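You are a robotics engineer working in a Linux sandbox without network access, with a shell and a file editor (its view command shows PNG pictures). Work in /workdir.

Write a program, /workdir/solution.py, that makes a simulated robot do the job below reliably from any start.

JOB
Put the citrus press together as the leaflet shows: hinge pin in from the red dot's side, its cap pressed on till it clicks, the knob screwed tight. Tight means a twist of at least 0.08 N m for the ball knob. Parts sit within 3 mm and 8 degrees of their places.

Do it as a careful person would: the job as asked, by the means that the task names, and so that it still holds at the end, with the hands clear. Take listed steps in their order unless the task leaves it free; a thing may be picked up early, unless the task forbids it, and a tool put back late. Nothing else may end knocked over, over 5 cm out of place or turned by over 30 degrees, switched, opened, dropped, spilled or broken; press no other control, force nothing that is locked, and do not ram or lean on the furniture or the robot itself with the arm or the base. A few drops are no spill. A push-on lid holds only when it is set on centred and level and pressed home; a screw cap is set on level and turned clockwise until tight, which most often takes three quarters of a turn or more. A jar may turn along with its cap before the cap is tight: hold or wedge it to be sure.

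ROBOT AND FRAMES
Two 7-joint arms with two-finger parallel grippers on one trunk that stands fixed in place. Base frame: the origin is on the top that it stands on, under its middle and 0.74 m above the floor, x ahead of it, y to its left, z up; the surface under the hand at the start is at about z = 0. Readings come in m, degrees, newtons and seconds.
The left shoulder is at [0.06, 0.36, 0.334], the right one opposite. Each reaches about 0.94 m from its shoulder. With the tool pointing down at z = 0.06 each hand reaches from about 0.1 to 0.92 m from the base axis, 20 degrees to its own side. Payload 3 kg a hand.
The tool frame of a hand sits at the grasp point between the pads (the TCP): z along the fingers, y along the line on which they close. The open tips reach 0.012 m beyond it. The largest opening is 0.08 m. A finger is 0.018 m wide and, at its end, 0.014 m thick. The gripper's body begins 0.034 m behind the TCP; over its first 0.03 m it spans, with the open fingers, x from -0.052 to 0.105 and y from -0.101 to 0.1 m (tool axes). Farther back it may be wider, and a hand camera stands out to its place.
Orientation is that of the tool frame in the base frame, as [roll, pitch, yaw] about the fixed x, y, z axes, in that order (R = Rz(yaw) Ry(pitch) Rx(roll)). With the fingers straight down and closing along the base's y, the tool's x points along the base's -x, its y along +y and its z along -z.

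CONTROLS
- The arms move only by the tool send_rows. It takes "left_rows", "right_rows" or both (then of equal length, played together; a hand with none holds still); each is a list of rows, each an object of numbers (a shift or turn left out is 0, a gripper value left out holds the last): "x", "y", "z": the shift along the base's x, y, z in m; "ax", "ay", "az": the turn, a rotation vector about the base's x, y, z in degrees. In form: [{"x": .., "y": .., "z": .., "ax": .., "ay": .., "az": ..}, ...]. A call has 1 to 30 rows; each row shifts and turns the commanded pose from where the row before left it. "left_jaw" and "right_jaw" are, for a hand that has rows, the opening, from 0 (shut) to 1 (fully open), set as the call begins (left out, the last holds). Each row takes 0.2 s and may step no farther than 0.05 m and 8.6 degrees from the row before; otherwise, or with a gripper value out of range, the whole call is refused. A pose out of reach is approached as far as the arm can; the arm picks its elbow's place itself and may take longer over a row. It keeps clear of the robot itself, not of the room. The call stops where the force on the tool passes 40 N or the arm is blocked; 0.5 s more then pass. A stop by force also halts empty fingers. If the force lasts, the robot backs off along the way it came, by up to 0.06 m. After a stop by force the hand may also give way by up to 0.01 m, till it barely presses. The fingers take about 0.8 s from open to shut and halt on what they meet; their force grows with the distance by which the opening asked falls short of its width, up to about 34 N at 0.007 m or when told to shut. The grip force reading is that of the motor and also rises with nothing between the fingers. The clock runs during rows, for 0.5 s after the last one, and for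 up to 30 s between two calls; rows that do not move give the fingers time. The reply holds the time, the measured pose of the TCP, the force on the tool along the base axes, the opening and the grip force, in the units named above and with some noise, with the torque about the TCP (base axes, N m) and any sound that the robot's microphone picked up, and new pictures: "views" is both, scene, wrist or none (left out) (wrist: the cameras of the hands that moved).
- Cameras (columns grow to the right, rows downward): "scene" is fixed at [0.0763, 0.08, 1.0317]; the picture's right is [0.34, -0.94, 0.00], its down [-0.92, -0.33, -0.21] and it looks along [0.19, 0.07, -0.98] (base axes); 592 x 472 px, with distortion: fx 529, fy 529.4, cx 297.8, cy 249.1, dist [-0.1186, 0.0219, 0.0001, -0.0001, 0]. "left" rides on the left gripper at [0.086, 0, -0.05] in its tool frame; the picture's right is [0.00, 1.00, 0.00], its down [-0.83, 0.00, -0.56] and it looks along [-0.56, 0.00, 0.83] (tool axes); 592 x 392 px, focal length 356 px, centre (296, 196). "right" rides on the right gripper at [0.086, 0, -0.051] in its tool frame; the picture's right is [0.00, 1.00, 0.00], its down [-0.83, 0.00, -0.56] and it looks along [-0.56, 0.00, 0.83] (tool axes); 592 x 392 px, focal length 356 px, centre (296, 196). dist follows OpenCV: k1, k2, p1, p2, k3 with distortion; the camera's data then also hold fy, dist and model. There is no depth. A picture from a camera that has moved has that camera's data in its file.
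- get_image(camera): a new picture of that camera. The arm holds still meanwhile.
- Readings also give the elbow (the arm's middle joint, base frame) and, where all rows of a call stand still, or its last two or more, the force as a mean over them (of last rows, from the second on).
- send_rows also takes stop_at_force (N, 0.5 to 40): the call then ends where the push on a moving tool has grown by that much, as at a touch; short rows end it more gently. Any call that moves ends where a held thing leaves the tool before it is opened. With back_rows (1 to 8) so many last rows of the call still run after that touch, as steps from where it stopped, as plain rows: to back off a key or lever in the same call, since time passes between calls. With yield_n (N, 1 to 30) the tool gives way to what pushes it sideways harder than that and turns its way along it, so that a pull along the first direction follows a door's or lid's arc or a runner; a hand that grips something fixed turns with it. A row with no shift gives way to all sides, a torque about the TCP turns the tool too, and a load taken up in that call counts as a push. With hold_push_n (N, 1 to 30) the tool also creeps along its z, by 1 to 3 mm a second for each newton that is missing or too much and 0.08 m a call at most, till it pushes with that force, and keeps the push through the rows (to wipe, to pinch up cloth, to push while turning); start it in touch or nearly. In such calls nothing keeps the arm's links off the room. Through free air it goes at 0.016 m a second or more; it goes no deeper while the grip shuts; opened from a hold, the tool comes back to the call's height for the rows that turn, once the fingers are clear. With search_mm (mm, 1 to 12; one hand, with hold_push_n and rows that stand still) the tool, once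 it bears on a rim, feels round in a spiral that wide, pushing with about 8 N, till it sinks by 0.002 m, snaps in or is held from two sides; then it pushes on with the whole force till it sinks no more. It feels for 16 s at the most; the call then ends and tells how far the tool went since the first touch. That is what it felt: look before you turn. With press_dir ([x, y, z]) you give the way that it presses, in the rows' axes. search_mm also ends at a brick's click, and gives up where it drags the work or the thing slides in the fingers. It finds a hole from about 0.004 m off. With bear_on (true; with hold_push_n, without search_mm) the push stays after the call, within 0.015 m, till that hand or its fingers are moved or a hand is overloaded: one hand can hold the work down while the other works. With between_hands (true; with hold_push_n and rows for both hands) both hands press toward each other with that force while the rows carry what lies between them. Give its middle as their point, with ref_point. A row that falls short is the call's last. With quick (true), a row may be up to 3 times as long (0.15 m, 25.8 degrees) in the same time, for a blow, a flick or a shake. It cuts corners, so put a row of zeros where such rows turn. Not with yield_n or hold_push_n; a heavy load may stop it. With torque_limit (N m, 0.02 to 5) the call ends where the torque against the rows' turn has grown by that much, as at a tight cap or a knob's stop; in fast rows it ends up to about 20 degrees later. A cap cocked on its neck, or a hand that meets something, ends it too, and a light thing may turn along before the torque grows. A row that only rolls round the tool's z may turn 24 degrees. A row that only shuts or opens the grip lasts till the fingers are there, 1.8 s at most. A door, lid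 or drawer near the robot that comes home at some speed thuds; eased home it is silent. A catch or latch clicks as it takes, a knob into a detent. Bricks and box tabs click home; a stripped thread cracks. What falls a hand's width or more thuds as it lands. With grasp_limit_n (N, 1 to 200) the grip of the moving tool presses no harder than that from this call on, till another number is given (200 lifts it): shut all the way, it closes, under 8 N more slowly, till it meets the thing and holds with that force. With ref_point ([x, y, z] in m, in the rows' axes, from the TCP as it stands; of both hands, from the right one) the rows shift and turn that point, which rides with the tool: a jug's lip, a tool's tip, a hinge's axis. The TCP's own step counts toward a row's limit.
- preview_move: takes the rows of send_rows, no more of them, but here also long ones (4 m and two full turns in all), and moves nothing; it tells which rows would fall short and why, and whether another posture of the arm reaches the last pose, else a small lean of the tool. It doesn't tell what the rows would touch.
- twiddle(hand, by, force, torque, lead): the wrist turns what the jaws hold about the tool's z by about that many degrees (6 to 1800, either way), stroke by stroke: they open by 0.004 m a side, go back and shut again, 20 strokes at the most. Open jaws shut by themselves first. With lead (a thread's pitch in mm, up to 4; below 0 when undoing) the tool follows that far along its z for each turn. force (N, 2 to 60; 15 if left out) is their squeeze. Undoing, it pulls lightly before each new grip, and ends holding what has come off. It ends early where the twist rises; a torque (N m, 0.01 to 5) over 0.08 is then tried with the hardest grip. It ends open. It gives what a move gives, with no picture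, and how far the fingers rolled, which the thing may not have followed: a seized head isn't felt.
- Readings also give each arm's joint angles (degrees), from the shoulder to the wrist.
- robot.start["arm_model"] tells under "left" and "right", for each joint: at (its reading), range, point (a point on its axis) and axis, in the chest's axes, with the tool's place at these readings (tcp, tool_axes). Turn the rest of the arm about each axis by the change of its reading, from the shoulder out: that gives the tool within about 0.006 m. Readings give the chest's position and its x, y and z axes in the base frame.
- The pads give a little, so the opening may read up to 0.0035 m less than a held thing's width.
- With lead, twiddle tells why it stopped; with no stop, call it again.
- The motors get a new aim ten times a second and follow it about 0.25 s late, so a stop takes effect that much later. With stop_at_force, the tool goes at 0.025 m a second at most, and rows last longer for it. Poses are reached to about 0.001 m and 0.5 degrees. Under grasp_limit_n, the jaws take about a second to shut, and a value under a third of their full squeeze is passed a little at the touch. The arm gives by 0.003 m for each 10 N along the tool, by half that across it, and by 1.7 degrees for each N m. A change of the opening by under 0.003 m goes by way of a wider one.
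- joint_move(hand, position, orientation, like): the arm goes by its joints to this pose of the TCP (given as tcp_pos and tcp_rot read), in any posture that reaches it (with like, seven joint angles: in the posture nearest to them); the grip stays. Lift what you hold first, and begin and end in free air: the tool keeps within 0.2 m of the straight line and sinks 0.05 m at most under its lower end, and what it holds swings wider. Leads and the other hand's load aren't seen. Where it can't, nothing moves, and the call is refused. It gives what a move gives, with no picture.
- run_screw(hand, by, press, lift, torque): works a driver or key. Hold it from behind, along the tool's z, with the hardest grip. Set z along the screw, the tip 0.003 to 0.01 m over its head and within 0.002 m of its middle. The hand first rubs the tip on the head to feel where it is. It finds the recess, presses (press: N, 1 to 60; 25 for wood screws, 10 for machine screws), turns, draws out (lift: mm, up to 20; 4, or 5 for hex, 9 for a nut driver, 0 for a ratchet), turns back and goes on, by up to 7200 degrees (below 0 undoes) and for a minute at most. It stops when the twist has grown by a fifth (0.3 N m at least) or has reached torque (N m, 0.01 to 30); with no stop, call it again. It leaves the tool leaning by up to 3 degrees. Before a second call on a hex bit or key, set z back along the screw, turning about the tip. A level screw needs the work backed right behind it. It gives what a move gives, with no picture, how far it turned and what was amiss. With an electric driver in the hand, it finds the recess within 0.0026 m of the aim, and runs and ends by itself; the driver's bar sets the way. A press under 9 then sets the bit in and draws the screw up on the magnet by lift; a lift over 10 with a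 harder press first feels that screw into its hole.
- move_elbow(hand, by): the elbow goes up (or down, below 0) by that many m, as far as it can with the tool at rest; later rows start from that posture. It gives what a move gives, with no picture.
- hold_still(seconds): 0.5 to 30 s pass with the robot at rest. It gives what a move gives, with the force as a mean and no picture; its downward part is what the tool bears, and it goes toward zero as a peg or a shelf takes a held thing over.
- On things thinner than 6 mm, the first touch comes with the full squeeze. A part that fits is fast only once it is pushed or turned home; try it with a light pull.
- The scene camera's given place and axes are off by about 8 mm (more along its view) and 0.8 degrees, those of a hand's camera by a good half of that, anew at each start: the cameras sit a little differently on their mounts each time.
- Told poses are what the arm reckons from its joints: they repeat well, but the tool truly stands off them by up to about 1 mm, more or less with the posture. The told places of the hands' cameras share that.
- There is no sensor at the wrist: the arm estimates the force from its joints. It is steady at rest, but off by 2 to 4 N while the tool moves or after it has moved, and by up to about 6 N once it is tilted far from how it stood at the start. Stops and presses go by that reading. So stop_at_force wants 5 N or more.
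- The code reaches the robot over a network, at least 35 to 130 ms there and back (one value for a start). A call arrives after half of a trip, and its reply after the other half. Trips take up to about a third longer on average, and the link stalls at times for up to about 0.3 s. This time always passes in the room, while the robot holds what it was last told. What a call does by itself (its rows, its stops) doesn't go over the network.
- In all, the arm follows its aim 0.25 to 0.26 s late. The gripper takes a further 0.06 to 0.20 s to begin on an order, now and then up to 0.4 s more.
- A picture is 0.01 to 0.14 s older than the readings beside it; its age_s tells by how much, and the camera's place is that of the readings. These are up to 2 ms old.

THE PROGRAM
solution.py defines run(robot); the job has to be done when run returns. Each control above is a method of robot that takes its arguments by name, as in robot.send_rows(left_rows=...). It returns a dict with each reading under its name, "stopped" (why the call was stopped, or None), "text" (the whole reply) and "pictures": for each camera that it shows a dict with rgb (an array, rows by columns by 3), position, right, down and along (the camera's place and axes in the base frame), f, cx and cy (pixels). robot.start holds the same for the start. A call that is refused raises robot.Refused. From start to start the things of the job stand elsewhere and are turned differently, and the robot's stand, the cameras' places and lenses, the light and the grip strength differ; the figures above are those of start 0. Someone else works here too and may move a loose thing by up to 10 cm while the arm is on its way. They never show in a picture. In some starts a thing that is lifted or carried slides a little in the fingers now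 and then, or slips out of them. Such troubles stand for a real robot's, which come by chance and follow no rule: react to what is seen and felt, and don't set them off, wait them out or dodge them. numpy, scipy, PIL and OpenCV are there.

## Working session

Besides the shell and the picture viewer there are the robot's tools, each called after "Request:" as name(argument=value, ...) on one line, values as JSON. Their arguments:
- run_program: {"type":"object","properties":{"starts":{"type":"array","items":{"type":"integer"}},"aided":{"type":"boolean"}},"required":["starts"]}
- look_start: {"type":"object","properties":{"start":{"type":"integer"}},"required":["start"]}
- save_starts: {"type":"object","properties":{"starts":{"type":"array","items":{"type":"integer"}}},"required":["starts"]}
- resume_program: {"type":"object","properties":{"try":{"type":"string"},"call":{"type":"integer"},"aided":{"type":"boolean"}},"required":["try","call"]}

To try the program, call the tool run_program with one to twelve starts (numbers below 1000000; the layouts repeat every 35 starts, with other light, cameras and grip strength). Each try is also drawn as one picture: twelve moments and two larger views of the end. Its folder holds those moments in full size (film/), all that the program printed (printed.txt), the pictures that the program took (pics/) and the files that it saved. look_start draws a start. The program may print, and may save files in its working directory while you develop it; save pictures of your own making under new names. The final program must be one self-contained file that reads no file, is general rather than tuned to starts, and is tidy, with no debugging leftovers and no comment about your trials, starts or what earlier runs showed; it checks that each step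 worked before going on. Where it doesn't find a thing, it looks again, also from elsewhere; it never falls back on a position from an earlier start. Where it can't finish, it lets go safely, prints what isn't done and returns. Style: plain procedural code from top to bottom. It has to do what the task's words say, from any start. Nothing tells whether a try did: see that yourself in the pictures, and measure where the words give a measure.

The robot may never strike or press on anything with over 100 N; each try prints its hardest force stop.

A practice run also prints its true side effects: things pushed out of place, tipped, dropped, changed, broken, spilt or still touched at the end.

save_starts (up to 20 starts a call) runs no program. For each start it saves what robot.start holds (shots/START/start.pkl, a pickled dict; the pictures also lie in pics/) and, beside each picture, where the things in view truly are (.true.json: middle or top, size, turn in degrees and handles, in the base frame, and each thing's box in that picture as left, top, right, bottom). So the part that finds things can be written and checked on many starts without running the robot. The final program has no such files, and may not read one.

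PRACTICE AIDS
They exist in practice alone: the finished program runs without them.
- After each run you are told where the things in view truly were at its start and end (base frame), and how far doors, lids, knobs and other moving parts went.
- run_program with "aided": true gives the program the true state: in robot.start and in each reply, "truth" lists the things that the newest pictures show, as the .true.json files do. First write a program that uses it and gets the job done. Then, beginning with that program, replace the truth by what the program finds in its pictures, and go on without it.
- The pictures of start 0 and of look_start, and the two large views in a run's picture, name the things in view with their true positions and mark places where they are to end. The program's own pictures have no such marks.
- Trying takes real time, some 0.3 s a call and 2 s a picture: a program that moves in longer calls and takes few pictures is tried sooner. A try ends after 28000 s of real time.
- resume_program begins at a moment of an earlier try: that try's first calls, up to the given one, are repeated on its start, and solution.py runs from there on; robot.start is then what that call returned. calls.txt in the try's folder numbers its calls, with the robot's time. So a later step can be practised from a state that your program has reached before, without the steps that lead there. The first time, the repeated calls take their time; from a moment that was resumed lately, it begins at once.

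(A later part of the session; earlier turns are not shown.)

```bash
cd /workdir/dev && wc -l src/* && cat fake.py
```

```text
   70 src/a_head.py
  114 src/b_shapes.py
   87 src/c_kin.py
  241 src/d_plan.py
  330 src/e_grasps.py
  165 src/f_move.py
  190 src/g_fit.py
  168 src/h_see.py
  307 src/i_find.py
  263 src/j_steps.py
  100 src/z_run.py
 2035 total
"""Kinematic stand-in for the robot: exercises planning and routing without vision."""
import sys,time,pickle,sol,offline,layouts
from sol import *
class Refused(Exception): pass
class Fake:
    Refused=Refused
    def __init__(s):
        s.J={'left':np.array([-9.7,-14,-0.4,131.8,-0.3,62.3,-9.9]),'right':np.array([36.7,1.9,4.6,111.9,-0.2,66.1,41.4])}
        s.T={h:tool_poses(h,s.J[h])[0] for h in SIDE};s.gap={h:80 for h in SIDE};s.hops=0;s.start=s.reply();s.odd=[]
    def reply(s,**k):
        r=dict(stopped=None,text='',heard='snap')
        for h in SIDE:
            r[h+'_tcp_pos']=s.T[h][:3,3]/1e3;r[h+'_tcp_rot']=Rotation.from_matrix(s.T[h][:3,:3]).as_euler('xyz',degrees=True)
            r[h+'_joint angles']=s.J[h];r[h+'_finger_gap']=s.gap[h]/1e3;r[h+'_ft_force']=np.zeros(3)
        return r|k
    def joint_move(s,hand,position,orientation,like):
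        s.J[hand]=np.array(like);s.T[hand]=pose(np.array(position)*1e3,Rotation.from_euler('xyz',orientation,degrees=True).as_matrix());s.hops+=1
        return s.reply()
    def send_rows(s,**k):
        for h in SIDE:
            moved=False
            for r in k.get(h+'_rows',[]):
                v=np.array(list(r.values()));T=s.T[h];s.T[h]=pose(T[:3,3]+v[:3]*1e3,spin(*v[3:])[:3,:3]@T[:3,:3])
                if v.any():
                    o=postures(h,s.T[h])
                    if len(o):
                        n=o[((o-s.J[h])**2).sum(1).argmin()]
                        if abs(n-s.J[h]).max()>30: s.odd.append('jump')
                        s.J[h]=n
                    else: s.odd.append('reach')
            if h+'_jaw' in k: s.gap[h]=max(k[h+'_jaw']*80,STATE['width'])
        return s.reply()
    def hold_still(s,seconds): return s.reply()
    def twiddle(s,**k): return s.reply(stopped='torque')
STATE={'width':0};OUT=[]
def patch(name,before):
    f=getattr(sol,name)
    def g(*a): before(*a);return f(*a)
    setattr(sol,name,g)
def tag(p): return '%s%d'%(p['hand'][0],offline.tilt_of(p['grasp']))
patch('fetch',lambda p:(STATE.update(width=WIDTH[p['name']]-1),OUT.append('%s:%s/%.0f'%(p['name'][:3] if p['mounts'] else p['name'][:3].upper(),tag(p),p['cost']))))
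patch('slide_stand',lambda w:(STATE.update(width=33),OUT.append('SLIDE%s%s'%(tag(w),np.round([*(w['goal']-job['at']['stand'])[:2,3],difference(job['at']['stand'],w['goal'])[1][2]]).astype(int).tolist()))))
sol.look=lambda hand:dict(hand=hand);sol.locate=lambda *a:1;sol.check_grip=lambda v:1
class Ones(dict):
    def __missing__(s,k): return 1
sol.check_stand=lambda *a:Ones();sol.press_together=lambda *a:job.update(heard='snap') or True
def survey(names,views=()):
    for n in ['stand',names[-1]]: look_down(np.clip(job['at'][n][0,3]+40,150,440),job['at'][n][1,3])
sol.survey=survey
def go(start,jiggle=0):
    def explore():
        keep=dict(job);offline.setup(start);truth=dict(job);job.clear();job.update(keep)
        job.update(at={},boards=[],clutter=[box(100,800,-900,900,0,280)])
        n=sum(len(look_down(*spot)) for spot in LOOKOUTS)
        job.update({k:truth[k] for k in('at','boards','table')});job['clutter']=[box(100,800,-900,900,0,135)]
        if jiggle:
            rng=np.random.default_rng(jiggle*100+start)
            for _ in range(200):
                name=rng.choice(['stand','stand','cup','funnel','reamer','lever','knob']);a=rng.uniform(0,7);T=shift(*rng.uniform(50,100)*np.array([np.cos(a),np.sin(a)]))@job['at'][name]
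                c=job['clutter'];job['clutter']=[];ok=T[0,3]>60 and clearance(apply(T,cloud(HULL[name])),obstacles([name])[1:]+arm_foot('left')).min()>12;job['clutter']=c
                if ok: job['at'][name]=T;OUT.append('(%s>%d,%d)'%(name,T[0,3],T[1,3]));break
        cal=[sum(len(look_at_stand(h,side)) for side in(90,180,270)) for h in sorted(SIDE,key=parked)]
        if n<5 or min(cal)<3: OUT.append('views %d %s'%(n,cal))
        job['clutter']=[];return True
    def say(t):
        if 'together' in t: return
        OUT.append('['+t.replace('Trying again, since ','')+']')
        pickle.dump({k:v for k,v in job.items() if k!='robot'},open('st_%d_%d.pkl'%(start,jiggle),'wb'))
        if OUT.count(OUT[-1])>1 and 'room' in t or OUT.count(OUT[-1])>3: raise KeyboardInterrupt
    sol.explore=explore;sol.print=say
    OUT.clear();r=Fake();t0=time.process_time()
    try: sol.run(r)
    except KeyboardInterrupt: pass
    print('%2d'%start,*OUT,'hops',r.hops,*set(r.odd),'%.0fs'%(time.process_time()-t0),flush=True)
if __name__=='__main__':
    for a in sys.argv[1:]: go(*map(int,a.split(':')))
```

```bash
cd /workdir/dev && cat src/z_run.py && cat src/j_steps.py
```

```text
# ---------------------------------------------------------------- the job

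def regain_free_air():
    """Takes the hands back the way they came, and notes if the held part has fallen."""
    name, hand = job["held"], job["holder"]
    if name:
        jaws(hand, 0)
    if name and not holds(hand):
        job["fallen"] = {name: tcp(hand)[:2, 3]}
        job.update(held=None, holder=None)
        del job["at"][name]
    for hand in sorted(SIDE, key=lambda hand: hand == job["holder"]):
        back_out(hand)


def deliver(plan):
    set_out(plan["hand"], plan["put"])
    (mount if plan["mounts"] else set_down)(plan["hand"], plan["put"])


def recover(name):
    """Looks for a part that has gone out of sight: on the stand, and then on the table."""
    survey(["stand"])
    try:
        confirm(name)
    except Trouble:
        if name in job["at"]:
            raise
        survey([name])


def transfer(name):
    """Takes a part to its place, or first takes it or the stand to where that is easier."""
    loose = [part for part in PLACE if not on_stand(part)]
    survey(["stand"] + [name] * (name in loose), loose)
    job["rounds"][name] += 1
    later = list(PLACE)[list(PLACE).index(name) + 1:] if name in ("lever", "pin") else []
    slide = job["rounds"][name] <= 4 and name in loose and plan_slide([name] + [p for p in later if p in job["at"]])
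    if slide:
        slide_stand(slide)
    else:
        plan = plan_next(name)
        job.update(mounts=plan["mounts"], attempts=0)
        fetch(plan)
        deliver(plan)


def advance(last):
    """Goes on with the first part that is not done, and tells whether all are done up to the last one."""
    name = next(part for part in PLACE if part not in job["checked"])
    if job["held"]:
        deliver(plan_put(job["held"], job["held"] == name and job["mounts"] and job["attempts"] < 2))
    elif name in job["mounted"] or name not in job["at"]:
        recover(name)
    else:
        transfer(name)
    return last in job["checked"]


def persist(step, *arguments):
    """Repeats a step till it tells that it is done."""
    patience = 30
    while patience > 0:
        try:
            regain_free_air()
            if step(*arguments):
                return
            patience -= 1
        except Trouble as trouble:
            print("Trying again, since %s." % trouble)
            patience -= 2
    raise Trouble("a step failed too often")


def withdraw():
    if job["held"]:
        deliver(plan_put(job["held"], False))
        return False
    for hand in SIDE:
        park(hand)
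    return True


def run(robot):
    job.clear()
    job.update({"set down": []}, robot=robot, read=robot.start, heard="", at={}, boards=[], clutter=[], held=None,
               holder=None, mounted=["stand"], checked=[], fast=[], eye={hand: inv(CAMERA) for hand in SIDE})
    job["sent"] = {hand: tcp(hand) for hand in SIDE}
    job["rounds"], job["chance"] = dict.fromkeys(PLACE, 0), np.random.default_rng(0)
    job["shunned"] = {hand: [] for hand in SIDE}
    job["trail"] = {hand: [raised(tcp(hand), max(0, 360 - tcp(hand)[2, 3]))] for hand in SIDE}
    for steps in ([(explore,)] + [(advance, name) for name in PLACE], [(withdraw,)]):
        try:
            for step in steps:
                persist(*step)
        except Trouble as trouble:
            print("Giving up, since %s." % trouble)
    undone = ["mounting the " + name for name in PLACE if name not in job["checked"]]
    print("Not done: %s." % ", ".join(undone) if undone else "The citrus press is put together.")

# ---------------------------------------------------------------- taking and putting

def holds(hand):
    return gap(hand) > 2.5


def fetch(plan):
    name, hand, take = plan["name"], plan["hand"], plan["take"]
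    set_out(hand, take)
    jaws(hand, OPENING[name])
    for _ in range(4):
        if locate(look(hand), name) < 0.35:
            if on_stand(name):
                del job["at"][name]
            raise Trouble("the %s is not where it was" % name)
        G = job["at"][name] @ take["turn"] @ plan["grasp"]
        if apart(tcp(hand), raised(G, 55))[0] < 3:
            break
        move(hand, raised(G, 55))
    move(hand, raised(G, 25))
    if not feel(hand, G):
        raise Trouble("the fingers met something over the %s" % name)
    job["in_hand"] = inv(tcp(hand)) @ job["at"][name] @ take["turn"]
    job["in_hand"][1, 3] = 0
    jaws(hand, 0)
    if abs(gap(hand) + 1 - WIDTH[name]) > 4:
        jaws(hand, OPENING[name])
        raise Trouble("the fingers missed the %s" % name)
    job.update(held=name, holder=hand)
    move(hand, raised(G, 10), step=5)
    move(hand, raised(G, 55))
    job["trail"][hand] = []
    look_at_load(hand)


def look_at_load(hand):
    view = look(hand)
    if not holds(hand) or check_grip(view) < 0.25:
        raise Trouble("the %s does not sit in the fingers as it should" % job["held"])
    return view


def let_go(hand, T):
    """Opens the fingers with the part at a pose."""
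    name = job["held"]
    jaws(hand, WIDTH[name] + 12)
    job["at"][name] = T
    job.update(held=None, holder=None)


def set_down(hand, put):
    """Lowers the held part by feel, since it may reach lower than it seems."""
    name = job["held"]
    check_grip(look(hand))
    G = put["goal"] @ inv(job["in_hand"])
    move(hand, raised(G, 55), raised(G, 30))
    feel(hand, G, step=3)
    if not holds(hand):
        raise Trouble("the %s left the fingers" % name)
    let_go(hand, put["goal"])
    job["set down"].append(name)


def doubt_lever():
    """Till the pin is in, the lever lies loose and may have shifted."""
    if job["checked"][-1:] == ["lever"]:
        job["checked"].pop()


def slide_stand(way):
    hand, grasp = way["hand"], way["grasp"]
    set_out(hand, way)
    jaws(hand, wide())
    if check_stand(look(hand))["stand"] < 0.35:
        raise Trouble("the stand is not where it was")
    S = job["at"]["stand"]
    move(hand, S @ grasp @ shift(z=-55), S @ grasp @ shift(z=-38))
    if not feel(hand, S @ grasp):
        raise Trouble("the fingers met something over the column")
    try:
        jaws(hand, 0)
        for share in (0.25, 0.5, 0.75, 1):
            if gap(hand) < 20:
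                raise Trouble("the fingers lost the column")
            move(hand, between(S, way["goal"], share) @ grasp, step=8)
    finally:
        jaws(hand, wide())
        doubt_lever()
        move_stand(tcp(hand) @ inv(grasp))
        job["trail"][hand] = [tcp(hand) @ shift(z=-55)]


def aim(step):
    """The tool pose that brings the held part to a pose in the frame of its seat."""
    return seat(job["held"]) @ step @ inv(job["in_hand"])


def sight(hand, near=True):
    if check_stand(look_at_load(hand), near=near)["stand"] < 0.35 and not near:
        raise Trouble("the stand is not where it was")


def require_room(steps):
    """The way was planned for a stand and a grip that may have shifted since."""
    name = job["held"]
    solids = obstacles([name] + ["funnel"] * (name == "reamer") + ["pin"] * (name == "cap"))
    if room_along([aim(step) for step in steps], hand_points(WIDTH[name]), solids) <= 0:
        raise Trouble("the hand has no room to mount the %s" % name)


def require_at(goal, within):
    name = job["held"]
    length = apart(tcp(job["holder"]), aim(goal))[0]
    if length > within:
        raise Trouble("the %s stopped %.0f mm from its place" % (name, length))


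def slide_in_cup(hand, way, goal):
    move(hand, aim(way[1]))
    sight(hand)
    require_room(way[1:])
    feel(hand, aim(way[2]))
    require_at(way[2], 4)
    sight(hand)
    move(hand, aim(way[3]), step=2)
    require_at(goal, 3)


def lower_in(hand, way, goal):
    move(hand, aim(way[1]))
    for _ in range(3):
        sight(hand)
        if apart(tcp(hand), aim(way[1]))[0] < 1.2:
            break
        move(hand, aim(way[1]), step=2)
    require_room(way[1:])
    feel(hand, aim(way[2]), step=3)
    require_at(way[2], 3.3)
    if job["held"] == "knob":
        centred = job["at"]["stand"] @ way[2] @ inv(job["in_hand"])
        move(hand, pose((*centred[:2, 3], tcp(hand)[2, 3]), centred[:3, :3]), step=1)


def push_pin_in(hand, way, goal):
    move(hand, aim(shift(50) @ goal))
    sight(hand)
    move(hand, aim(shift(45) @ goal), step=2)
    sight(hand)
    require_room(way[1:])
    start, at_rest = job["at"]["stand"], reading(hand, "ft_force")
    for out in (43, 37, 31, 25, 16, 8, 0.5):
        move(hand, aim(shift(out) @ goal), step=2)
        seen = check_stand(look(hand), near=True)["stand"]
        load = (reading(hand, "ft_force") - at_rest) @ start[:3, 0]
        if out > 1 and (load > 5.5 or seen < 0.18 or (inv(start) @ job["at"]["stand"])[0, 3] < -2.5):
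            doubt_lever()
            raise Trouble("the pin is blocked")
    require_at(goal, 3)


def press_together(hand, seat, touch):
    """One hand keeps the cap at the cheek while the other pushes the pin into it. Tells whether the pin went in."""
    other, axis, went_in = OTHER[hand], job["at"]["stand"][:3, 0], False
    at_rest = reading(hand, "ft_force")
    for _ in range(20):
        short, out = (seat - tcp(hand))[:3, 3] @ axis, (tcp(other) - touch)[:3, 3] @ axis
        load = (at_rest - reading(hand, "ft_force")) @ axis
        went_in |= out < 4.5 and load < 8
        if "snap" in job["heard"] or out < 2 and load > 14 or load > 22 or job["read"]["stopped"]:
            break
        shift_both({hand: axis * np.clip(short + (0.6 if out < 1.5 else -0.4), -1, 1.3),
                    other: -axis * np.clip(out + 0.6, 0.3, 1.2)})
    shift_both({each: (tcp(each) - job["sent"][each])[:3, 3] @ axis * axis for each in SIDE})
    return went_in or "snap" in job["heard"]


def press_cap_on(hand, way, goal):
    other = OTHER[hand]
    move(hand, aim(shift(-16) @ goal))
    sight(hand)
    require_room(way[1:])
    push = choose(other, ways_to_push(), 0, ["cap", "pin"], np.inf, reading(hand, "joint angles"))
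    if not push:
        raise Trouble("the %s hand cannot get at the pin" % other)
    jaws(other, 0)
    swing(other, push["path"][0], push["joints"])
    move(other, push["path"][1])
    planned = job["at"]["stand"]
    move(hand, aim(shift(-12) @ goal), step=2)
    sight(hand)
    move(hand, aim(shift(-1) @ goal), step=2)
    touch = job["at"]["stand"] @ inv(planned) @ push["path"][2]
    move(other, shift(*8 * planned[:3, 0]) @ touch, step=3)
    job["heard"] = ""
    went_in = press_together(hand, aim(goal), touch)
    back_out(other)
    if not went_in:
        raise Trouble("the pin did not go into the cap")


def squeeze_cap_home():
    """Shuts the fingers over the pin's head and the cap, which is home once the two span no more than they should."""
    options = []
    for grasp, cost in hinge_grasps():
        G = job["at"]["stand"] @ grasp
        options.append(dict(cost=cost, path=[looking_at(G, G[:3, 3], 150, 180), raised(G, 45), G]))
    ways = list(filter(None, [choose(hand, options, wide(), []) for hand in SIDE]))
    if not ways:
        raise Trouble("no hand has room to squeeze the cap")
    way = min(ways, key=lambda way: way["cost"] + 2 * parked(way["hand"]))
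    hand, grip = way["hand"], inv(job["at"]["stand"]) @ way["path"][2]
    set_out(hand, way)
    jaws(hand, wide())
    if check_stand(look(hand))["stand"] < 0.35:
        raise Trouble("the stand is not where it was")
    move(hand, raised(job["at"]["stand"] @ grip, 45), raised(job["at"]["stand"] @ grip, 20))
    feel(hand, job["at"]["stand"] @ grip)
    jaws(hand, 0)
    call("hold_still", seconds=1)
    span = gap(hand)
    jaws(hand, wide())
    back_out(hand)
    return 57 < span < 60


def screw_knob(hand):
    """Turns the knob on its stud till the twist has risen to twice what counts as tight."""
    for _ in range(5):
        call("twiddle", hand=hand, by=1080, force=15, torque=0.16, lead=1.0)
        job["sent"][hand], job["trail"][hand] = tcp(hand), [raised(tcp(hand), 55)]
        if "torque" in str(job["read"]["stopped"]):
            return True
    return False


def confirm(name, first_views=()):
    """Counts a part as done once it shows in its place and, if it is the cap or the knob, is fast."""
    if not inspect(name, first_views):
        raise Trouble("the %s is not in its place" % name)
    if name == "cap" and name not in job["fast"] and squeeze_cap_home():
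        job["fast"].append(name)
    if name in ("cap", "knob") and name not in job["fast"]:
        raise Trouble("the %s is not fast" % name)
    job["checked"].append(name)


def mount(hand, put):
    name, way, goal = job["held"], put["way"], put["goal"]
    job["attempts"] += 1
    sight(hand, near=False)
    require_room(way)
    move(hand, aim(way[0]))
    sight(hand, near=name in ("pin", "cap"))
    {"cup": slide_in_cup, "pin": push_pin_in, "cap": press_cap_on}.get(name, lower_in)(hand, way, goal)
    let_go(hand, seat(name) @ PLACE[name])
    job["mounted"].append(name)
    if name == "knob" and screw_knob(hand):
        job["fast"].append(name)
    back_out(hand)
    if name == "cap" and "snap" in job["heard"] and "pop" not in job["heard"]:
        job["fast"].append(name)
    confirm(name, [look(hand)])
```

```bash
cd /workdir/dev && cat src/a_head.py src/b_shapes.py src/c_kin.py src/d_plan.py
```

```text
"""Puts the citrus press together: cup, funnel, reamer, lever, hinge pin, pin cap, ball knob.

Lengths are in mm and angles in degrees; a pose is a 4 x 4 matrix. The stand's frame has x toward
the red dot, y toward the column and z up.
"""
import cv2
import numpy as np
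from scipy.spatial.transform import Rotation

job = {}


class Trouble(Exception):
    """A step did not go as it should."""


# ---------------------------------------------------------------- poses

def pose(position=(0, 0, 0), axes=np.eye(3)):
    T = np.eye(4)
    T[:3, :3], T[:3, 3] = axes, position
    return T


def shift(x=0, y=0, z=0):
    return pose((x, y, z))


def spin(x=0, y=0, z=0):
    return pose(axes=Rotation.from_rotvec([x, y, z], degrees=True).as_matrix())


def flat(x, y, yaw=0, z=0):
    return shift(x, y, z) @ spin(z=yaw)


def inv(T):
    return pose(-T[:3, 3] @ T[:3, :3], T[:3, :3].T)


def apply(T, points):
    return np.asarray(points, float) @ T[:3, :3].T + T[:3, 3]


def yaw_of(T):
    return np.degrees(np.arctan2(T[1, 0], T[0, 0]))


def upright(T):
    return flat(T[0, 3], T[1, 3], yaw_of(T))


def difference(A, B):
    """Shift and rotation vector, in the outer frame, that lead from A to B."""
    return B[:3, 3] - A[:3, 3], Rotation.from_matrix(B[:3, :3] @ A[:3, :3].T).as_rotvec(degrees=True)


def apart(A, B):
    return [np.linalg.norm(v) for v in difference(A, B)]


def between(A, B, share):
    step, turn = difference(A, B)
    return pose(A[:3, 3] + share * step, spin(*share * turn)[:3, :3] @ A[:3, :3])


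def tool(position, heading=0, tilt=0):
    """Fingers down, camera toward the heading; a tilt leans the hand away from the camera's side."""
    return pose(position) @ spin(z=heading) @ spin(y=-tilt) @ spin(x=180)


# ---------------------------------------------------------------- shapes of the parts, for the cameras

ALONG_X = (2, 0, 1)
ALONG_Y = (1, 2, 0)


def skin(rings):
    rings = np.array(rings, float)
    m, n = rings.shape[:2]
    a, b = [g.ravel() for g in np.meshgrid(np.arange(m - 1) * n, np.arange(n), indexing="ij")]
    c = (b + 1) % n
    faces = [np.column_stack([a + b, a + c, a + n + c]), np.column_stack([a + b, a + n + c, a + n + b])]
    return rings.reshape(-1, 3), np.vstack(faces)


def lathe(profile, sides=48, at=(0, 0, 0), axes=(0, 1, 2)):
    t = np.arange(sides) * 2 * np.pi / sides
    circle = np.column_stack([np.cos(t), np.sin(t)])
    points, faces = skin([level(circle * max(r, 0.01), z) for r, z in profile])
    return points[:, axes] + at, faces


def disc(radius, at, axes=(0, 1, 2)):
    return lathe([(0, -0.02), (radius, 0), (0, 0.02)], 24, at, axes)


def level(polygon, z):
    return np.column_stack([polygon, np.full(len(polygon), z)])


def prism(polygon, low, high, axes=(0, 1, 2)):
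    polygon = np.array(polygon, float)
    core = polygon * 0.001 + polygon.mean(0) * 0.999
    points, faces = skin([level(core, low), level(polygon, low), level(polygon, high), level(core, high)])
    return points[:, axes], faces


def block(x0, x1, y0, y1, z0, z1):
    return prism([(x0, y0), (x1, y0), (x1, y1), (x0, y1)], z0, z1)


def rounded(x0, x1, y0, y1, radii):
    corners = []
    for i, (x, y, sx, sy) in enumerate([(x1, y1, 1, 1), (x0, y1, -1, 1), (x0, y0, -1, -1), (x1, y0, 1, -1)]):
        r = radii[i]
        t = (i + np.linspace(0, 1, 5 if r else 1)) * np.pi / 2
        corners.append(np.column_stack([x + r * (np.cos(t) - sx), y + r * (np.sin(t) - sy)]))
    return np.vstack(corners)


def mesh(*pieces):
    """Joins pieces, and lists the edges that can show in a picture with the two faces at each."""
    points = np.vstack([p for p, _ in pieces])
    firsts = np.cumsum([0] + [len(p) for p, _ in pieces])
    faces = np.vstack([f + first for (_, f), first in zip(pieces, firsts)])
    normals = np.cross(points[faces[:, 1]] - points[faces[:, 0]], points[faces[:, 2]] - points[faces[:, 0]])
    normals /= np.linalg.norm(normals, axis=1, keepdims=True) + 1e-30
    edges = np.sort(np.vstack([faces[:, [0, 1]], faces[:, [1, 2]], faces[:, [2, 0]]]), 1)
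    order = np.lexsort(edges.T)
    edges, owner = edges[order], order % len(faces)
    k = np.flatnonzero((edges[1:] == edges[:-1]).all(1))
    edges, sides = edges[k], np.column_stack([owner[k], owner[k + 1]])
    bend = (normals[sides[:, 0]] * normals[sides[:, 1]]).sum(1)
    keep = (bend < 0.9999) & (np.linalg.norm(points[edges[:, 0]] - points[edges[:, 1]], axis=1) > 0.2)
    return dict(points=points, faces=faces, normals=normals, edges=edges[keep], sides=sides[keep],
                crease=bend[keep] < 0.8)


RING_Y, HINGE_Y, HINGE_Z, CHEEK_X = -16, 52, 149.2, 16.5
EYE_Y, EYE_Z, DOME_Y, STUD_Y = 88.1, 42.9, 20.4, -82.9
CHEEK = rounded(40, 64, 138, 160.2, [8.5, 4.3, 0, 0])
BALL = [(13.6 * np.cos(t), 15.9 + 13.6 * np.sin(t)) for t in np.radians(np.linspace(-34, 90, 11))]
PAD = rounded(-5.2, 12.2, -8.7, 8.7, [4.3, 0, 0, 4.3])
MESH = {
    "stand": mesh(prism(rounded(-54.9, 54.9, -75.9, 75.9, [27.8] * 4), 3.4, 9.7),
                  prism(rounded(-16.4, 16.4, 40.1, 64, [1.8] * 4), 12, 140.5),
                  prism(CHEEK, 8.55, CHEEK_X, ALONG_X), prism(CHEEK, -CHEEK_X, -8.55, ALONG_X),
                  lathe([(32.2, 92.2), (40, 92.2), (40, 99.5), (33.2, 99.5), (32.2, 98.5), (32.2, 92.21)],
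                        at=(0, RING_Y, 0)),
                  block(-11.8, 11.8, 23, 41, 89.1, 98.7),
                  *[disc(r, (x, HINGE_Y, HINGE_Z), ALONG_X) for r, x in [(4.2, 16.53), (4.2, -8.52), (3.3, -16.53)]],
                  disc(5.4, (36, 52, 12.2)), disc(5.5, (16.8, 52, 128.5), ALONG_X)),
    "cup": mesh(lathe([(0, 0), (25.8, 0), (28, 61.8), (25, 61.8), (22.9, 3.9), (0, 3.9)])),
    "funnel": mesh(lathe([(12.8, 0), (14, 0), (31.8, 9.8), (31.8, 18), (38, 18), (38, 32), (35.2, 32), (35.2, 21),
                          (29, 21), (29, 12.2), (12.81, 0.5), (12.8, 0.01)]),
                   block(37.5, 63.8, -6.9, 6.9, 22, 30.8)),
    "reamer": mesh(lathe([(0, 0), (34.6, 0), (34.6, 2.8), (20, 2.8), (20, 10), (18.8, 17), (15.1, 24), (9.2, 30),
                          (3.7, 34), (0, 36)])),
    "lever": mesh(block(-7.75, 7.75, -94, 83.4, 36.8, 49),
                  lathe([(0, -7.95), (7, -7.95), (7, 7.95), (0, 7.95)], 24, (0, EYE_Y, EYE_Z), ALONG_X),
                  lathe([(0, 0), (29, 0), (29, 14), (27.5, 21), (22.4, 28), (16, 35), (13, 37)], at=(0, DOME_Y, 0)),
                  lathe([(2.7, 49), (2.7, 62), (0, 62)], 16, (0, STUD_Y, 0))),
    "pin": mesh(lathe([(0, -26.9), (1.8, -26.9), (3, -25.2), (3, 15), (7.85, 15), (7.85, 25.4), (7.65, 26.2),
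                       (7.05, 26.8), (6.25, 27), (0, 27)], 32, axes=ALONG_X)),
    "cap": mesh(lathe([(0, -6.9), (6.1, -6.9), (7, -6.66), (7.66, -6), (7.9, -5.1), (7.9, 7), (4.15, 7), (3.1, 6),
                       (3.1, -2), (0, -2)], 32, axes=ALONG_X)),
    "knob": mesh(lathe([(0, 0), (9.3, 0), (9.3, 5.8)] + BALL, 32)),
    "rest": mesh(block(-55, 55, -25, 25, 0, 8)),
    "pad": mesh(prism(PAD, 0, 9.4, ALONG_Y)),
    "finger": mesh(block(-10, 10, -0.5, 15.5, -6.5, 12.5),
                   prism([(-0.5, -6.5), (9, -24), (28, -24), (15.5, -2)], -10.5, 10.5, ALONG_X),
                   block(-11.5, 11.5, 9, 28, -40, -24)),
}
PLACE = {
    "cup": flat(0, RING_Y, 0, 12.1),
    "funnel": flat(0, RING_Y, 180, 81.8),
    "reamer": flat(0, RING_Y, 0, 102.8),
    "lever": shift(0, HINGE_Y - EYE_Y, HINGE_Z - EYE_Z),
    "pin": shift(CHEEK_X - 15, HINGE_Y, HINGE_Z),
    "cap": shift(-CHEEK_X - 7.3, HINGE_Y, HINGE_Z),
    "knob": shift(0, HINGE_Y - EYE_Y + STUD_Y, HINGE_Z + 6),
}


# ---------------------------------------------------------------- the arms

SIDE = {"left": 1, "right": -1}
OTHER = {"left": "right", "right": "left"}
LINKS = [(0, 333, 0), (0, 0, -90), (0, 316, 90), (82.5, 0, 90), (-82.5, 384, -90), (0, 0, 90), (88, 0, 90)]
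WRIST_TO_TCP = 207
# The joints' ranges, less what would stretch the arm out or turn its shoulder over.
LOW = np.array([-130, -70, -135, 36, -164, -33, -209.0])
HIGH = np.array([130, 99, 135, 174, 164, 179, 119.0])
# How much a turn of each joint moves the hand, against one of the shoulder.
SWEEP = np.array([1, 1, 1, 1, 0.6, 0.6, 0.3])
PARK = {"left": np.array([-78, -5, 0, 108, 0, 77, 0.0]), "right": np.array([-35, -22, 0, 122, 0, 80, 0.0])}
# Balls that cover the right arm, whose mirror image the left one is: joint frame, middle in that frame, radius.
ARM_BALLS = [(0, (0, -30, -85), 62), (1, (0, 0, 62), 68), (1, (0, 0, -62), 68), (1, (0, -85, 30), 62),
             (2, (0, 0, -210), 62), (2, (0, 0, -140), 60), (2, (0, 0, -70), 62), (3, (0, 0, 55), 62),
             (3, (0, 0, -55), 62), (3, (-60, 70, 0), 58), (4, (0, 0, -270), 60), (4, (0, 10, -210), 58),
             (4, (0, 70, -140), 42), (4, (0, 85, -70), 42), (4, (0, 75, 0), 52), (5, (0, 0, 0), 56),
             (5, (45, 0, 0), 48), (6, (0, 0, -35), 50), (6, (0, 0, 20), 48)]
UPPER, LOWER = slice(0, 7), slice(12, None)
BALL_RADII = np.array([r for _, _, r in ARM_BALLS])


def turns(axis, angles):
    """Rotation matrices about the axis with that number; the angles are in radians."""
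    i, j = (axis + 1) % 3, (axis + 2) % 3
    M = np.zeros(np.shape(angles) + (3, 3))
    M[..., axis, axis] = 1
    M[..., i, i] = M[..., j, j] = np.cos(angles)
    M[..., j, i] = np.sin(angles)
    M[..., i, j] = -M[..., j, i]
    return M


def joint_frames(hand, joints):
    """Origins and axes of the seven joints and of the tool, for each row of joint readings."""
    joints, s = np.atleast_2d(joints), -SIDE[hand]
    q = np.radians(joints * [s, 1, s, -1, s, -1, s] + [0, 0, 0, 0, 0, 180, 180])
    axes, origin, frames = np.tile(np.eye(3), (len(q), 1, 1)), np.array([60, -360 * s, 1.0]), []
    for i, (a, d, twist) in enumerate(LINKS):
        origin = origin + a * axes[:, :, 0]
        axes = axes @ turns(0, np.radians(twist))
        origin = origin + d * axes[:, :, 2]
        axes = axes @ turns(2, q[:, i])
        frames.append((origin, axes))
    return frames + [(origin + WRIST_TO_TCP * axes[:, :, 2], axes)]


def tool_poses(hand, joints):
    return [pose(p, axes) for p, axes in zip(*joint_frames(hand, joints)[-1])]


def arm_balls(hand, joints):
    frames = joint_frames("right", joints)
    balls = np.stack([frames[i][0] + frames[i][1] @ np.array(p, float) for i, p, _ in ARM_BALLS], 1)
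    return balls * [1, -SIDE[hand], 1]


def postures(hand, T):
    """All joint readings that reach a tool pose, with the last joint in steps of 3 degrees."""
    s, last = -SIDE[hand], np.arange(-207, 118, 3.0)
    R6 = T[:3, :3] @ turns(2, -np.radians(s * last + 180)) @ turns(0, -np.pi / 2)
    reach = np.array([60, -360 * s, 334]) - (T[:3, 3] - WRIST_TO_TCP * T[:3, 2] - 88 * R6[:, :, 0])
    upper, lower = np.hypot(82.5, 316), np.hypot(82.5, 384)
    bend = ((reach ** 2).sum(1) - upper ** 2 - lower ** 2) / (2 * upper * lower)
    q4 = -np.arccos(np.clip(bend, -1, 1)) - np.arctan2(82.5, 316) - np.arctan2(82.5, 384)
    v4 = np.array([82.5, -384, 0]) + turns(2, -q4) @ np.array([-82.5, -316, 0])
    v6 = np.einsum("nji,nj->ni", R6, reach)
    swing = v4[:, 1] / np.hypot(v6[:, 0], v6[:, 1])
    possible, found = (abs(bend) < 1) & (abs(swing) < 1), []
    for wrist in (1, -1):
        q6 = np.arctan2(v6[:, 0], v6[:, 1]) + wrist * np.arccos(np.clip(swing, -1, 1))
        w = np.einsum("nij,nj->ni", turns(2, q6), v6)
        q5 = np.arctan2(v4[:, 0], v4[:, 2]) - np.arctan2(w[:, 0], w[:, 2])
        R3 = R6 @ turns(2, -q6) @ turns(1, -q5) @ turns(2, -q4) @ turns(0, -np.pi / 2)
        for e in (1, -1):
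            q1, q3 = np.arctan2(e * R3[:, 1, 2], e * R3[:, 0, 2]), np.arctan2(e * R3[:, 2, 1], -e * R3[:, 2, 0])
            q2 = e * np.arccos(np.clip(R3[:, 2, 2], -1, 1))
            joints = (np.degrees(np.column_stack([s * q1, q2, s * q3, -q4, s * q5, np.pi - q6])) + 180) % 360 - 180
            joints = np.column_stack([joints, last])
            found.append(joints[possible & (joint_margin(joints) > 2)])
    return np.vstack(found)


def joint_margin(joints):
    return np.minimum(joints - LOW, HIGH - joints).min(-1)


# ---------------------------------------------------------------- room for the hand and the arm

def box(x0, x1, y0, y1, z0, z1):
    return (shift((x0 + x1) / 2, (y0 + y1) / 2, (z0 + z1) / 2),
            np.array([x1 - x0, y1 - y0, z1 - z0]) / 2, None)


def tube(x, y, inner, outer, z0, z1):
    return shift(x, y, (z0 + z1) / 2), np.array([outer, outer, (z1 - z0) / 2]), inner


def ball(middle, radius):
    return shift(*middle), np.full(3, radius), -1


def placed(T, solids):
    return [(T @ middle, half, inner) for middle, half, inner in solids]


LEAFLET_SLOPE, LEAFLET_LENGTH = 60, 305
HULL = {
    "stand": [box(-55, 55, -76, 76, 0, 11), box(-17, 17, 39, 64, 0, 160), tube(0, RING_Y, 32, 40, 91, 100),
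              box(-11, 11, 22, 40, 88, 99)],
    "cup": [tube(0, 0, 0, 28, 0, 62)],
    "funnel": [tube(0, 0, 0, 38, 0, 32), box(36, 64, -7, 7, 22, 31)],
    "reamer": [tube(0, 0, 0, 35, 0, 3), tube(0, 0, 0, 20, 0, 24), tube(0, 0, 0, 12, 0, 36)],
    "lever": [box(-8, 8, -95, 95, 36, 50), tube(0, DOME_Y, 0, 28, 0, 30), tube(0, STUD_Y, 0, 3, 40, 62)],
    "pin": [box(-27, 15, -3, 3, -3, 3), box(15, 27, -8, 8, -8, 8)],
    "cap": [box(-7, 7, -8, 8, -8, 8)],
    "knob": [tube(0, 0, 0, 14, 0, 30)],
    "rest": [box(-55, 55, -25, 25, 0, 7)],
}
TABLE = box(-400, 900, -1200, 1200, -400, 0)
WALL = box(215, 400, -1200, 1200, 0, 1200)
MAST = [tube(0, 0, 0, 52, 0, 120), box(-140, 74, -30, 30, 95, 150), box(-400, 22, -22, 22, 0, 1200)]
BODY = [box(-20, 20, -102, 102, -103, -34), box(-53, -20, -18, 18, -80, -39),
        *placed(shift(92, 0, -64) @ spin(y=-34), [box(-14, 14, -14, 14, -14, 14)]),
        *placed(shift(30, 0, -95) @ spin(y=-24), [box(0, 55, -4, 4, -4, 4)]),
        tube(0, 0, 0, 45, -165, -105), box(-8, 8, -104, 104, -126, -103),
        *[placed(spin(z=turn), [box(40, 88, -22, 22, -146, -108)])[0] for turn in (135, -135)]]
HAND = BODY + [box(-10, 10, -45, 45, -34, 12)]


def arm_foot(hand):
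    y = 360 * SIDE[hand]
    return [tube(60, y, 0, 68, 0, 330), box(-100, 60, y - 98, y + 98, 0, 120), tube(60, y, 0, 98, 0, 25)]


def arm_hull(hand, joints):
    balls = [ball(middle, radius + 22) for middle, radius in zip(arm_balls(hand, joints)[0], BALL_RADII)]
    return arm_foot(hand) + balls + placed(tool_poses(hand, joints)[0], HAND)


def leaflet_hull(T):
    """A leaflet on its easel with the wall behind it. Its frame lies in the middle of its lower edge."""
    board = placed(spin(y=-LEAFLET_SLOPE), [box(0, LEAFLET_LENGTH, -212, 212, -70, 2)])
    return placed(T, board + [box(100, 230, -212, 212, 0, 150)]) + placed(shift(T[0, 3]), [WALL])


def obstacles(without=()):
    solids = [TABLE] + MAST + job["boards"] + job["clutter"]
    for name, T in job["at"].items():
        if name not in without:
            solids += placed(T, HULL[name])
    return solids


def clearance(points, solids, enough=60):
    """Distance of each point from the nearest solid, as far as it is under `enough`."""
    flat_points = points.reshape(-1, 3)
    least = np.full(len(flat_points), float(enough))
    low, high = flat_points.min(0) - enough, flat_points.max(0) + enough
    for T, half, inner in solids:
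        span = abs(T[:3, :3]) @ half
        if (T[:3, 3] + span < low).any() or (T[:3, 3] - span > high).any():
            continue
        x, y, z = abs((flat_points - T[:3, 3]) @ T[:3, :3]).T
        if inner == -1:
            least = np.minimum(least, np.maximum(np.sqrt(x * x + y * y + z * z) - half[0], -1))
            continue
        if inner is None:
            a, b = x - half[0], y - half[1]
        else:
            r = np.hypot(x, y)
            a, b = r - half[0], inner - r if inner else -1 - r
        c = z - half[2]
        outside = np.sqrt(np.maximum(a, 0) ** 2 + np.maximum(b, 0) ** 2 + np.maximum(c, 0) ** 2)
        least = np.minimum(least, np.where(outside > 0, outside, -1))
    return least.reshape(points.shape[:-1])


def cloud(solids, spacing=9):
    """Points on the outside of solids."""
    points = []
    for T, half, inner in solids:
        grid = np.stack(np.meshgrid(*[np.linspace(-1, 1, int(2 * h / spacing) + 2) for h in half]), -1).reshape(-1, 3)
        grid = grid[abs(grid).max(1) == 1]
        if inner is not None:
            grid[:, :2] *= (abs(grid[:, :2]).max(1) / (np.hypot(grid[:, 0], grid[:, 1]) + 1e-9))[:, None]
        points.append(apply(T, grid * half))
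    return np.vstack(points)


FINGER = cloud([box(-9, 9, 0, 14, -6, 12), box(-9, 9, 6, 17, -13, -6), box(-9, 9, 9, 21, -21, -13),
                box(-10, 10, 11, 26, -34, -23)], 7)
GRIPPER = np.vstack([cloud(BODY[:4], 11), cloud(BODY[4:], 20)])
# The robot lets no row take the gripper's housing into the zones round the arms' feet.
HOUSING = cloud(BODY[:1], 25)
KEEP_OFF = [tube(60, 360 * side, 0, 104, 0, 330) for side in SIDE.values()]


def finger_points(gap):
    finger = FINGER + [0, gap / 2, 0]
    return np.vstack([finger, finger * [1, -1, 1]])


def hand_points(gap):
    return np.vstack([finger_points(gap), GRIPPER])


def room_along(path, points, solids, enough=30):
    poses = path[:1]
    for A, B in zip(path, path[1:]):
        n = int(max(apart(A, B)[0] / 20, apart(A, B)[1] / 8)) + 1
        poses += [between(A, B, (i + 1) / n) for i in range(n)]
    return clearance(np.stack([apply(T, points) for T in poses]), solids, enough).min()


def arm_room(hand, joints, solids):
    """How far each posture keeps the arm from the solids, from itself and from the postures that have failed."""
    balls, (origin, axes) = arm_balls(hand, joints), joint_frames(hand, joints)[-1]
    folded = np.linalg.norm(balls[:, LOWER, None] - balls[:, None, UPPER], axis=3) - BALL_RADII[LOWER, None]
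    rooms = [clearance(balls[:, 4:], solids, 130) - BALL_RADII[4:],
             clearance(balls[:, LOWER], arm_foot(hand), 130) - BALL_RADII[LOWER] - 10,
             clearance((balls[:, UPPER] - origin[:, None]) @ axes, HAND, 150) - BALL_RADII[UPPER] - 17,
             folded.min(1) - BALL_RADII[UPPER] - 10]
    rooms += [abs(joints - failed).max(1, keepdims=True) - 6 for failed in job["shunned"][hand]]
    return np.hstack(rooms).min(1)


def squeeze_cost(room, least, ample):
    """Nothing for ample room, more and more toward the least room that will do, endless under it."""
    return np.where(room < least, np.inf, np.maximum((ample - room) / (ample - least), 0) ** 2)


def posture_cost(hand, joints, solids):
    elbow_height = joint_frames(hand, joints)[3][0][:, 2]
    return (4 * squeeze_cost(joint_margin(joints), 4, 20) + 3 * squeeze_cost(arm_room(hand, joints, solids), 8, 50)
            + (660 - elbow_height) / 250 + (joints[:, 2] / 130) ** 2 + (joints[:, 4] / 150) ** 2)


def follow(hand, path, solids, bound=np.inf):
    """Cost of the arm's best way along tool poses, and its postures at the first and the last of them."""
    first = joints = postures(hand, path[0])[::2]
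    cost = posture_cost(hand, joints, solids) if len(joints) else np.zeros(0)
    for T in path[1:]:
        options, good = postures(hand, T), cost < bound
        if not len(options) or not good.any():
            return np.inf, None, None
        first, joints, cost = first[good], joints[good], cost[good]
        nearest = options[((joints[:, None] - options) ** 2).sum(2).argmin(1)]
        jump, joints = abs(nearest - joints).max(1), nearest
        cost = np.maximum(cost, posture_cost(hand, joints, solids) + 3 * squeeze_cost(60 - jump, 15, 35))
    return (cost.min(), first[cost.argmin()], joints[cost.argmin()]) if len(first) else (np.inf, None, None)


def hand_cost(option, gap, without):
    path, fingers = option["path"], finger_points(gap)
    if min(apply(T, fingers)[:, 2].min() for T in path) < -1.5:
        return np.inf
    cost = 2 * squeeze_cost(room_along(path, HOUSING, KEEP_OFF), 5, 20)
    if cost < np.inf:
        cost += 4 * squeeze_cost(room_along(path, GRIPPER, obstacles(without)), 2, 16)
    if cost < np.inf:
        cost += 2 * squeeze_cost(room_along(path, fingers, obstacles(without)[1:]), 2, 12)
    if cost < np.inf and "load" in option:
        cost += 2 * squeeze_cost(room_along(path, option["load"], obstacles(without + job["mounted"])[1:]), 3, 16)
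    return cost


def choose(hand, options, gap, without, bound=np.inf, other_posture=None):
    """The cheapest option. Each has a `path` of tool poses and a `cost`, and may name a `load` of points."""
    idle = arm_hull(OTHER[hand], PARK[OTHER[hand]] if other_posture is None else other_posture)
    solids, points, best = obstacles(without) + idle, hand_points(gap), None
    for option in options:
        if "hand_cost" not in option and option["cost"] < bound:
            option["hand_cost"] = hand_cost(option, gap, without)
    for option in sorted(options, key=lambda o: o["cost"] + o.get("hand_cost", np.inf)):
        cost = option["cost"] + option.get("hand_cost", np.inf)
        if cost + 0.5 >= bound:
            break
        cost += 3 * squeeze_cost(room_along(option["path"], points, idle + arm_foot(hand), 50), 8, 45)
        if cost < bound:
            arm_cost, first, last = follow(hand, option["path"], solids, bound - cost)
            if cost + arm_cost < bound:
                bound = cost + arm_cost
                best = dict(option, cost=bound, joints=first, last_joints=last, hand=hand)
    return best


def route(hand, start, goal, points, solids):
    """Postures that lead from one to another with the arm, and the points that ride on the tool, in free air."""
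    def room(joints):
        origin, axes = joint_frames(hand, joints)[-1]
        riding = origin[:, None] + points @ axes.transpose(0, 2, 1)
        own = np.linalg.norm(riding[:, ::3, None] - arm_balls(hand, joints)[:, None, UPPER], axis=3) - BALL_RADII[UPPER]
        return np.min([clearance(riding, solids + arm_foot(hand), 40).min(1), own.min((1, 2)),
                       arm_room(hand, joints, solids) + 22], 0)

    def free(a, b):
        steps = np.linspace(a, b, int(abs((b - a) * SWEEP).max() / 2.5) + 2)
        need = np.minimum(ample, (room_at_ends - 4 + 0.4 * abs((steps[:, None] - ends) * SWEEP).max(2)).min(1))
        return all((room(steps[i::4]) >= need[i::4]).all() for i in (2, 0, 1, 3) if len(steps) > i)

    def stray(joints, spread):
        """A posture near by: with the tool a little higher up, or with the joints turned at random."""
        T = shift(*chance.normal((0, 0, 3 * spread), 2 * spread)) @ tool_poses(hand, joints)[0]
        options = postures(hand, T @ spin(*chance.normal(0, spread / 2, 3)))
        if len(options) and chance.random() < 0.6:
            return options[abs(options - joints).sum(1).argmin()]
        return joints + chance.normal(0, spread, 7) - [0, spread, 0, 0, 0, 0, 0]

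    ends, ample = np.array([start, goal]), 35
    room_at_ends, ways = room(ends), ([[start]], [[goal]])
    if free(start, goal):
        return [start, goal]
    chance = job["chance"]
    for attempt in range(700):
        side, ample = attempt % 2, 35 - attempt / 60
        way = ways[side][chance.integers(len(ways[side])) if attempt > 30 else 0]
        via = stray(way[-1], chance.uniform(8, 40))
        via += max(chance.uniform(-0.3, 0.4), 0) * (ends[1 - side] - via)
        if joint_margin(via) < 6 or not free(way[-1], via):
            continue
        ways[side].append(way + [via])
        for other in sorted(ways[1 - side], key=lambda w: abs((w[-1] - via) * SWEEP).sum())[:3]:
            if free(via, other[-1]):
                whole = way + [via] + other[::-1]
                return whole[::-1] if side else whole
    raise Trouble("no free way for the %s arm" % hand)
```

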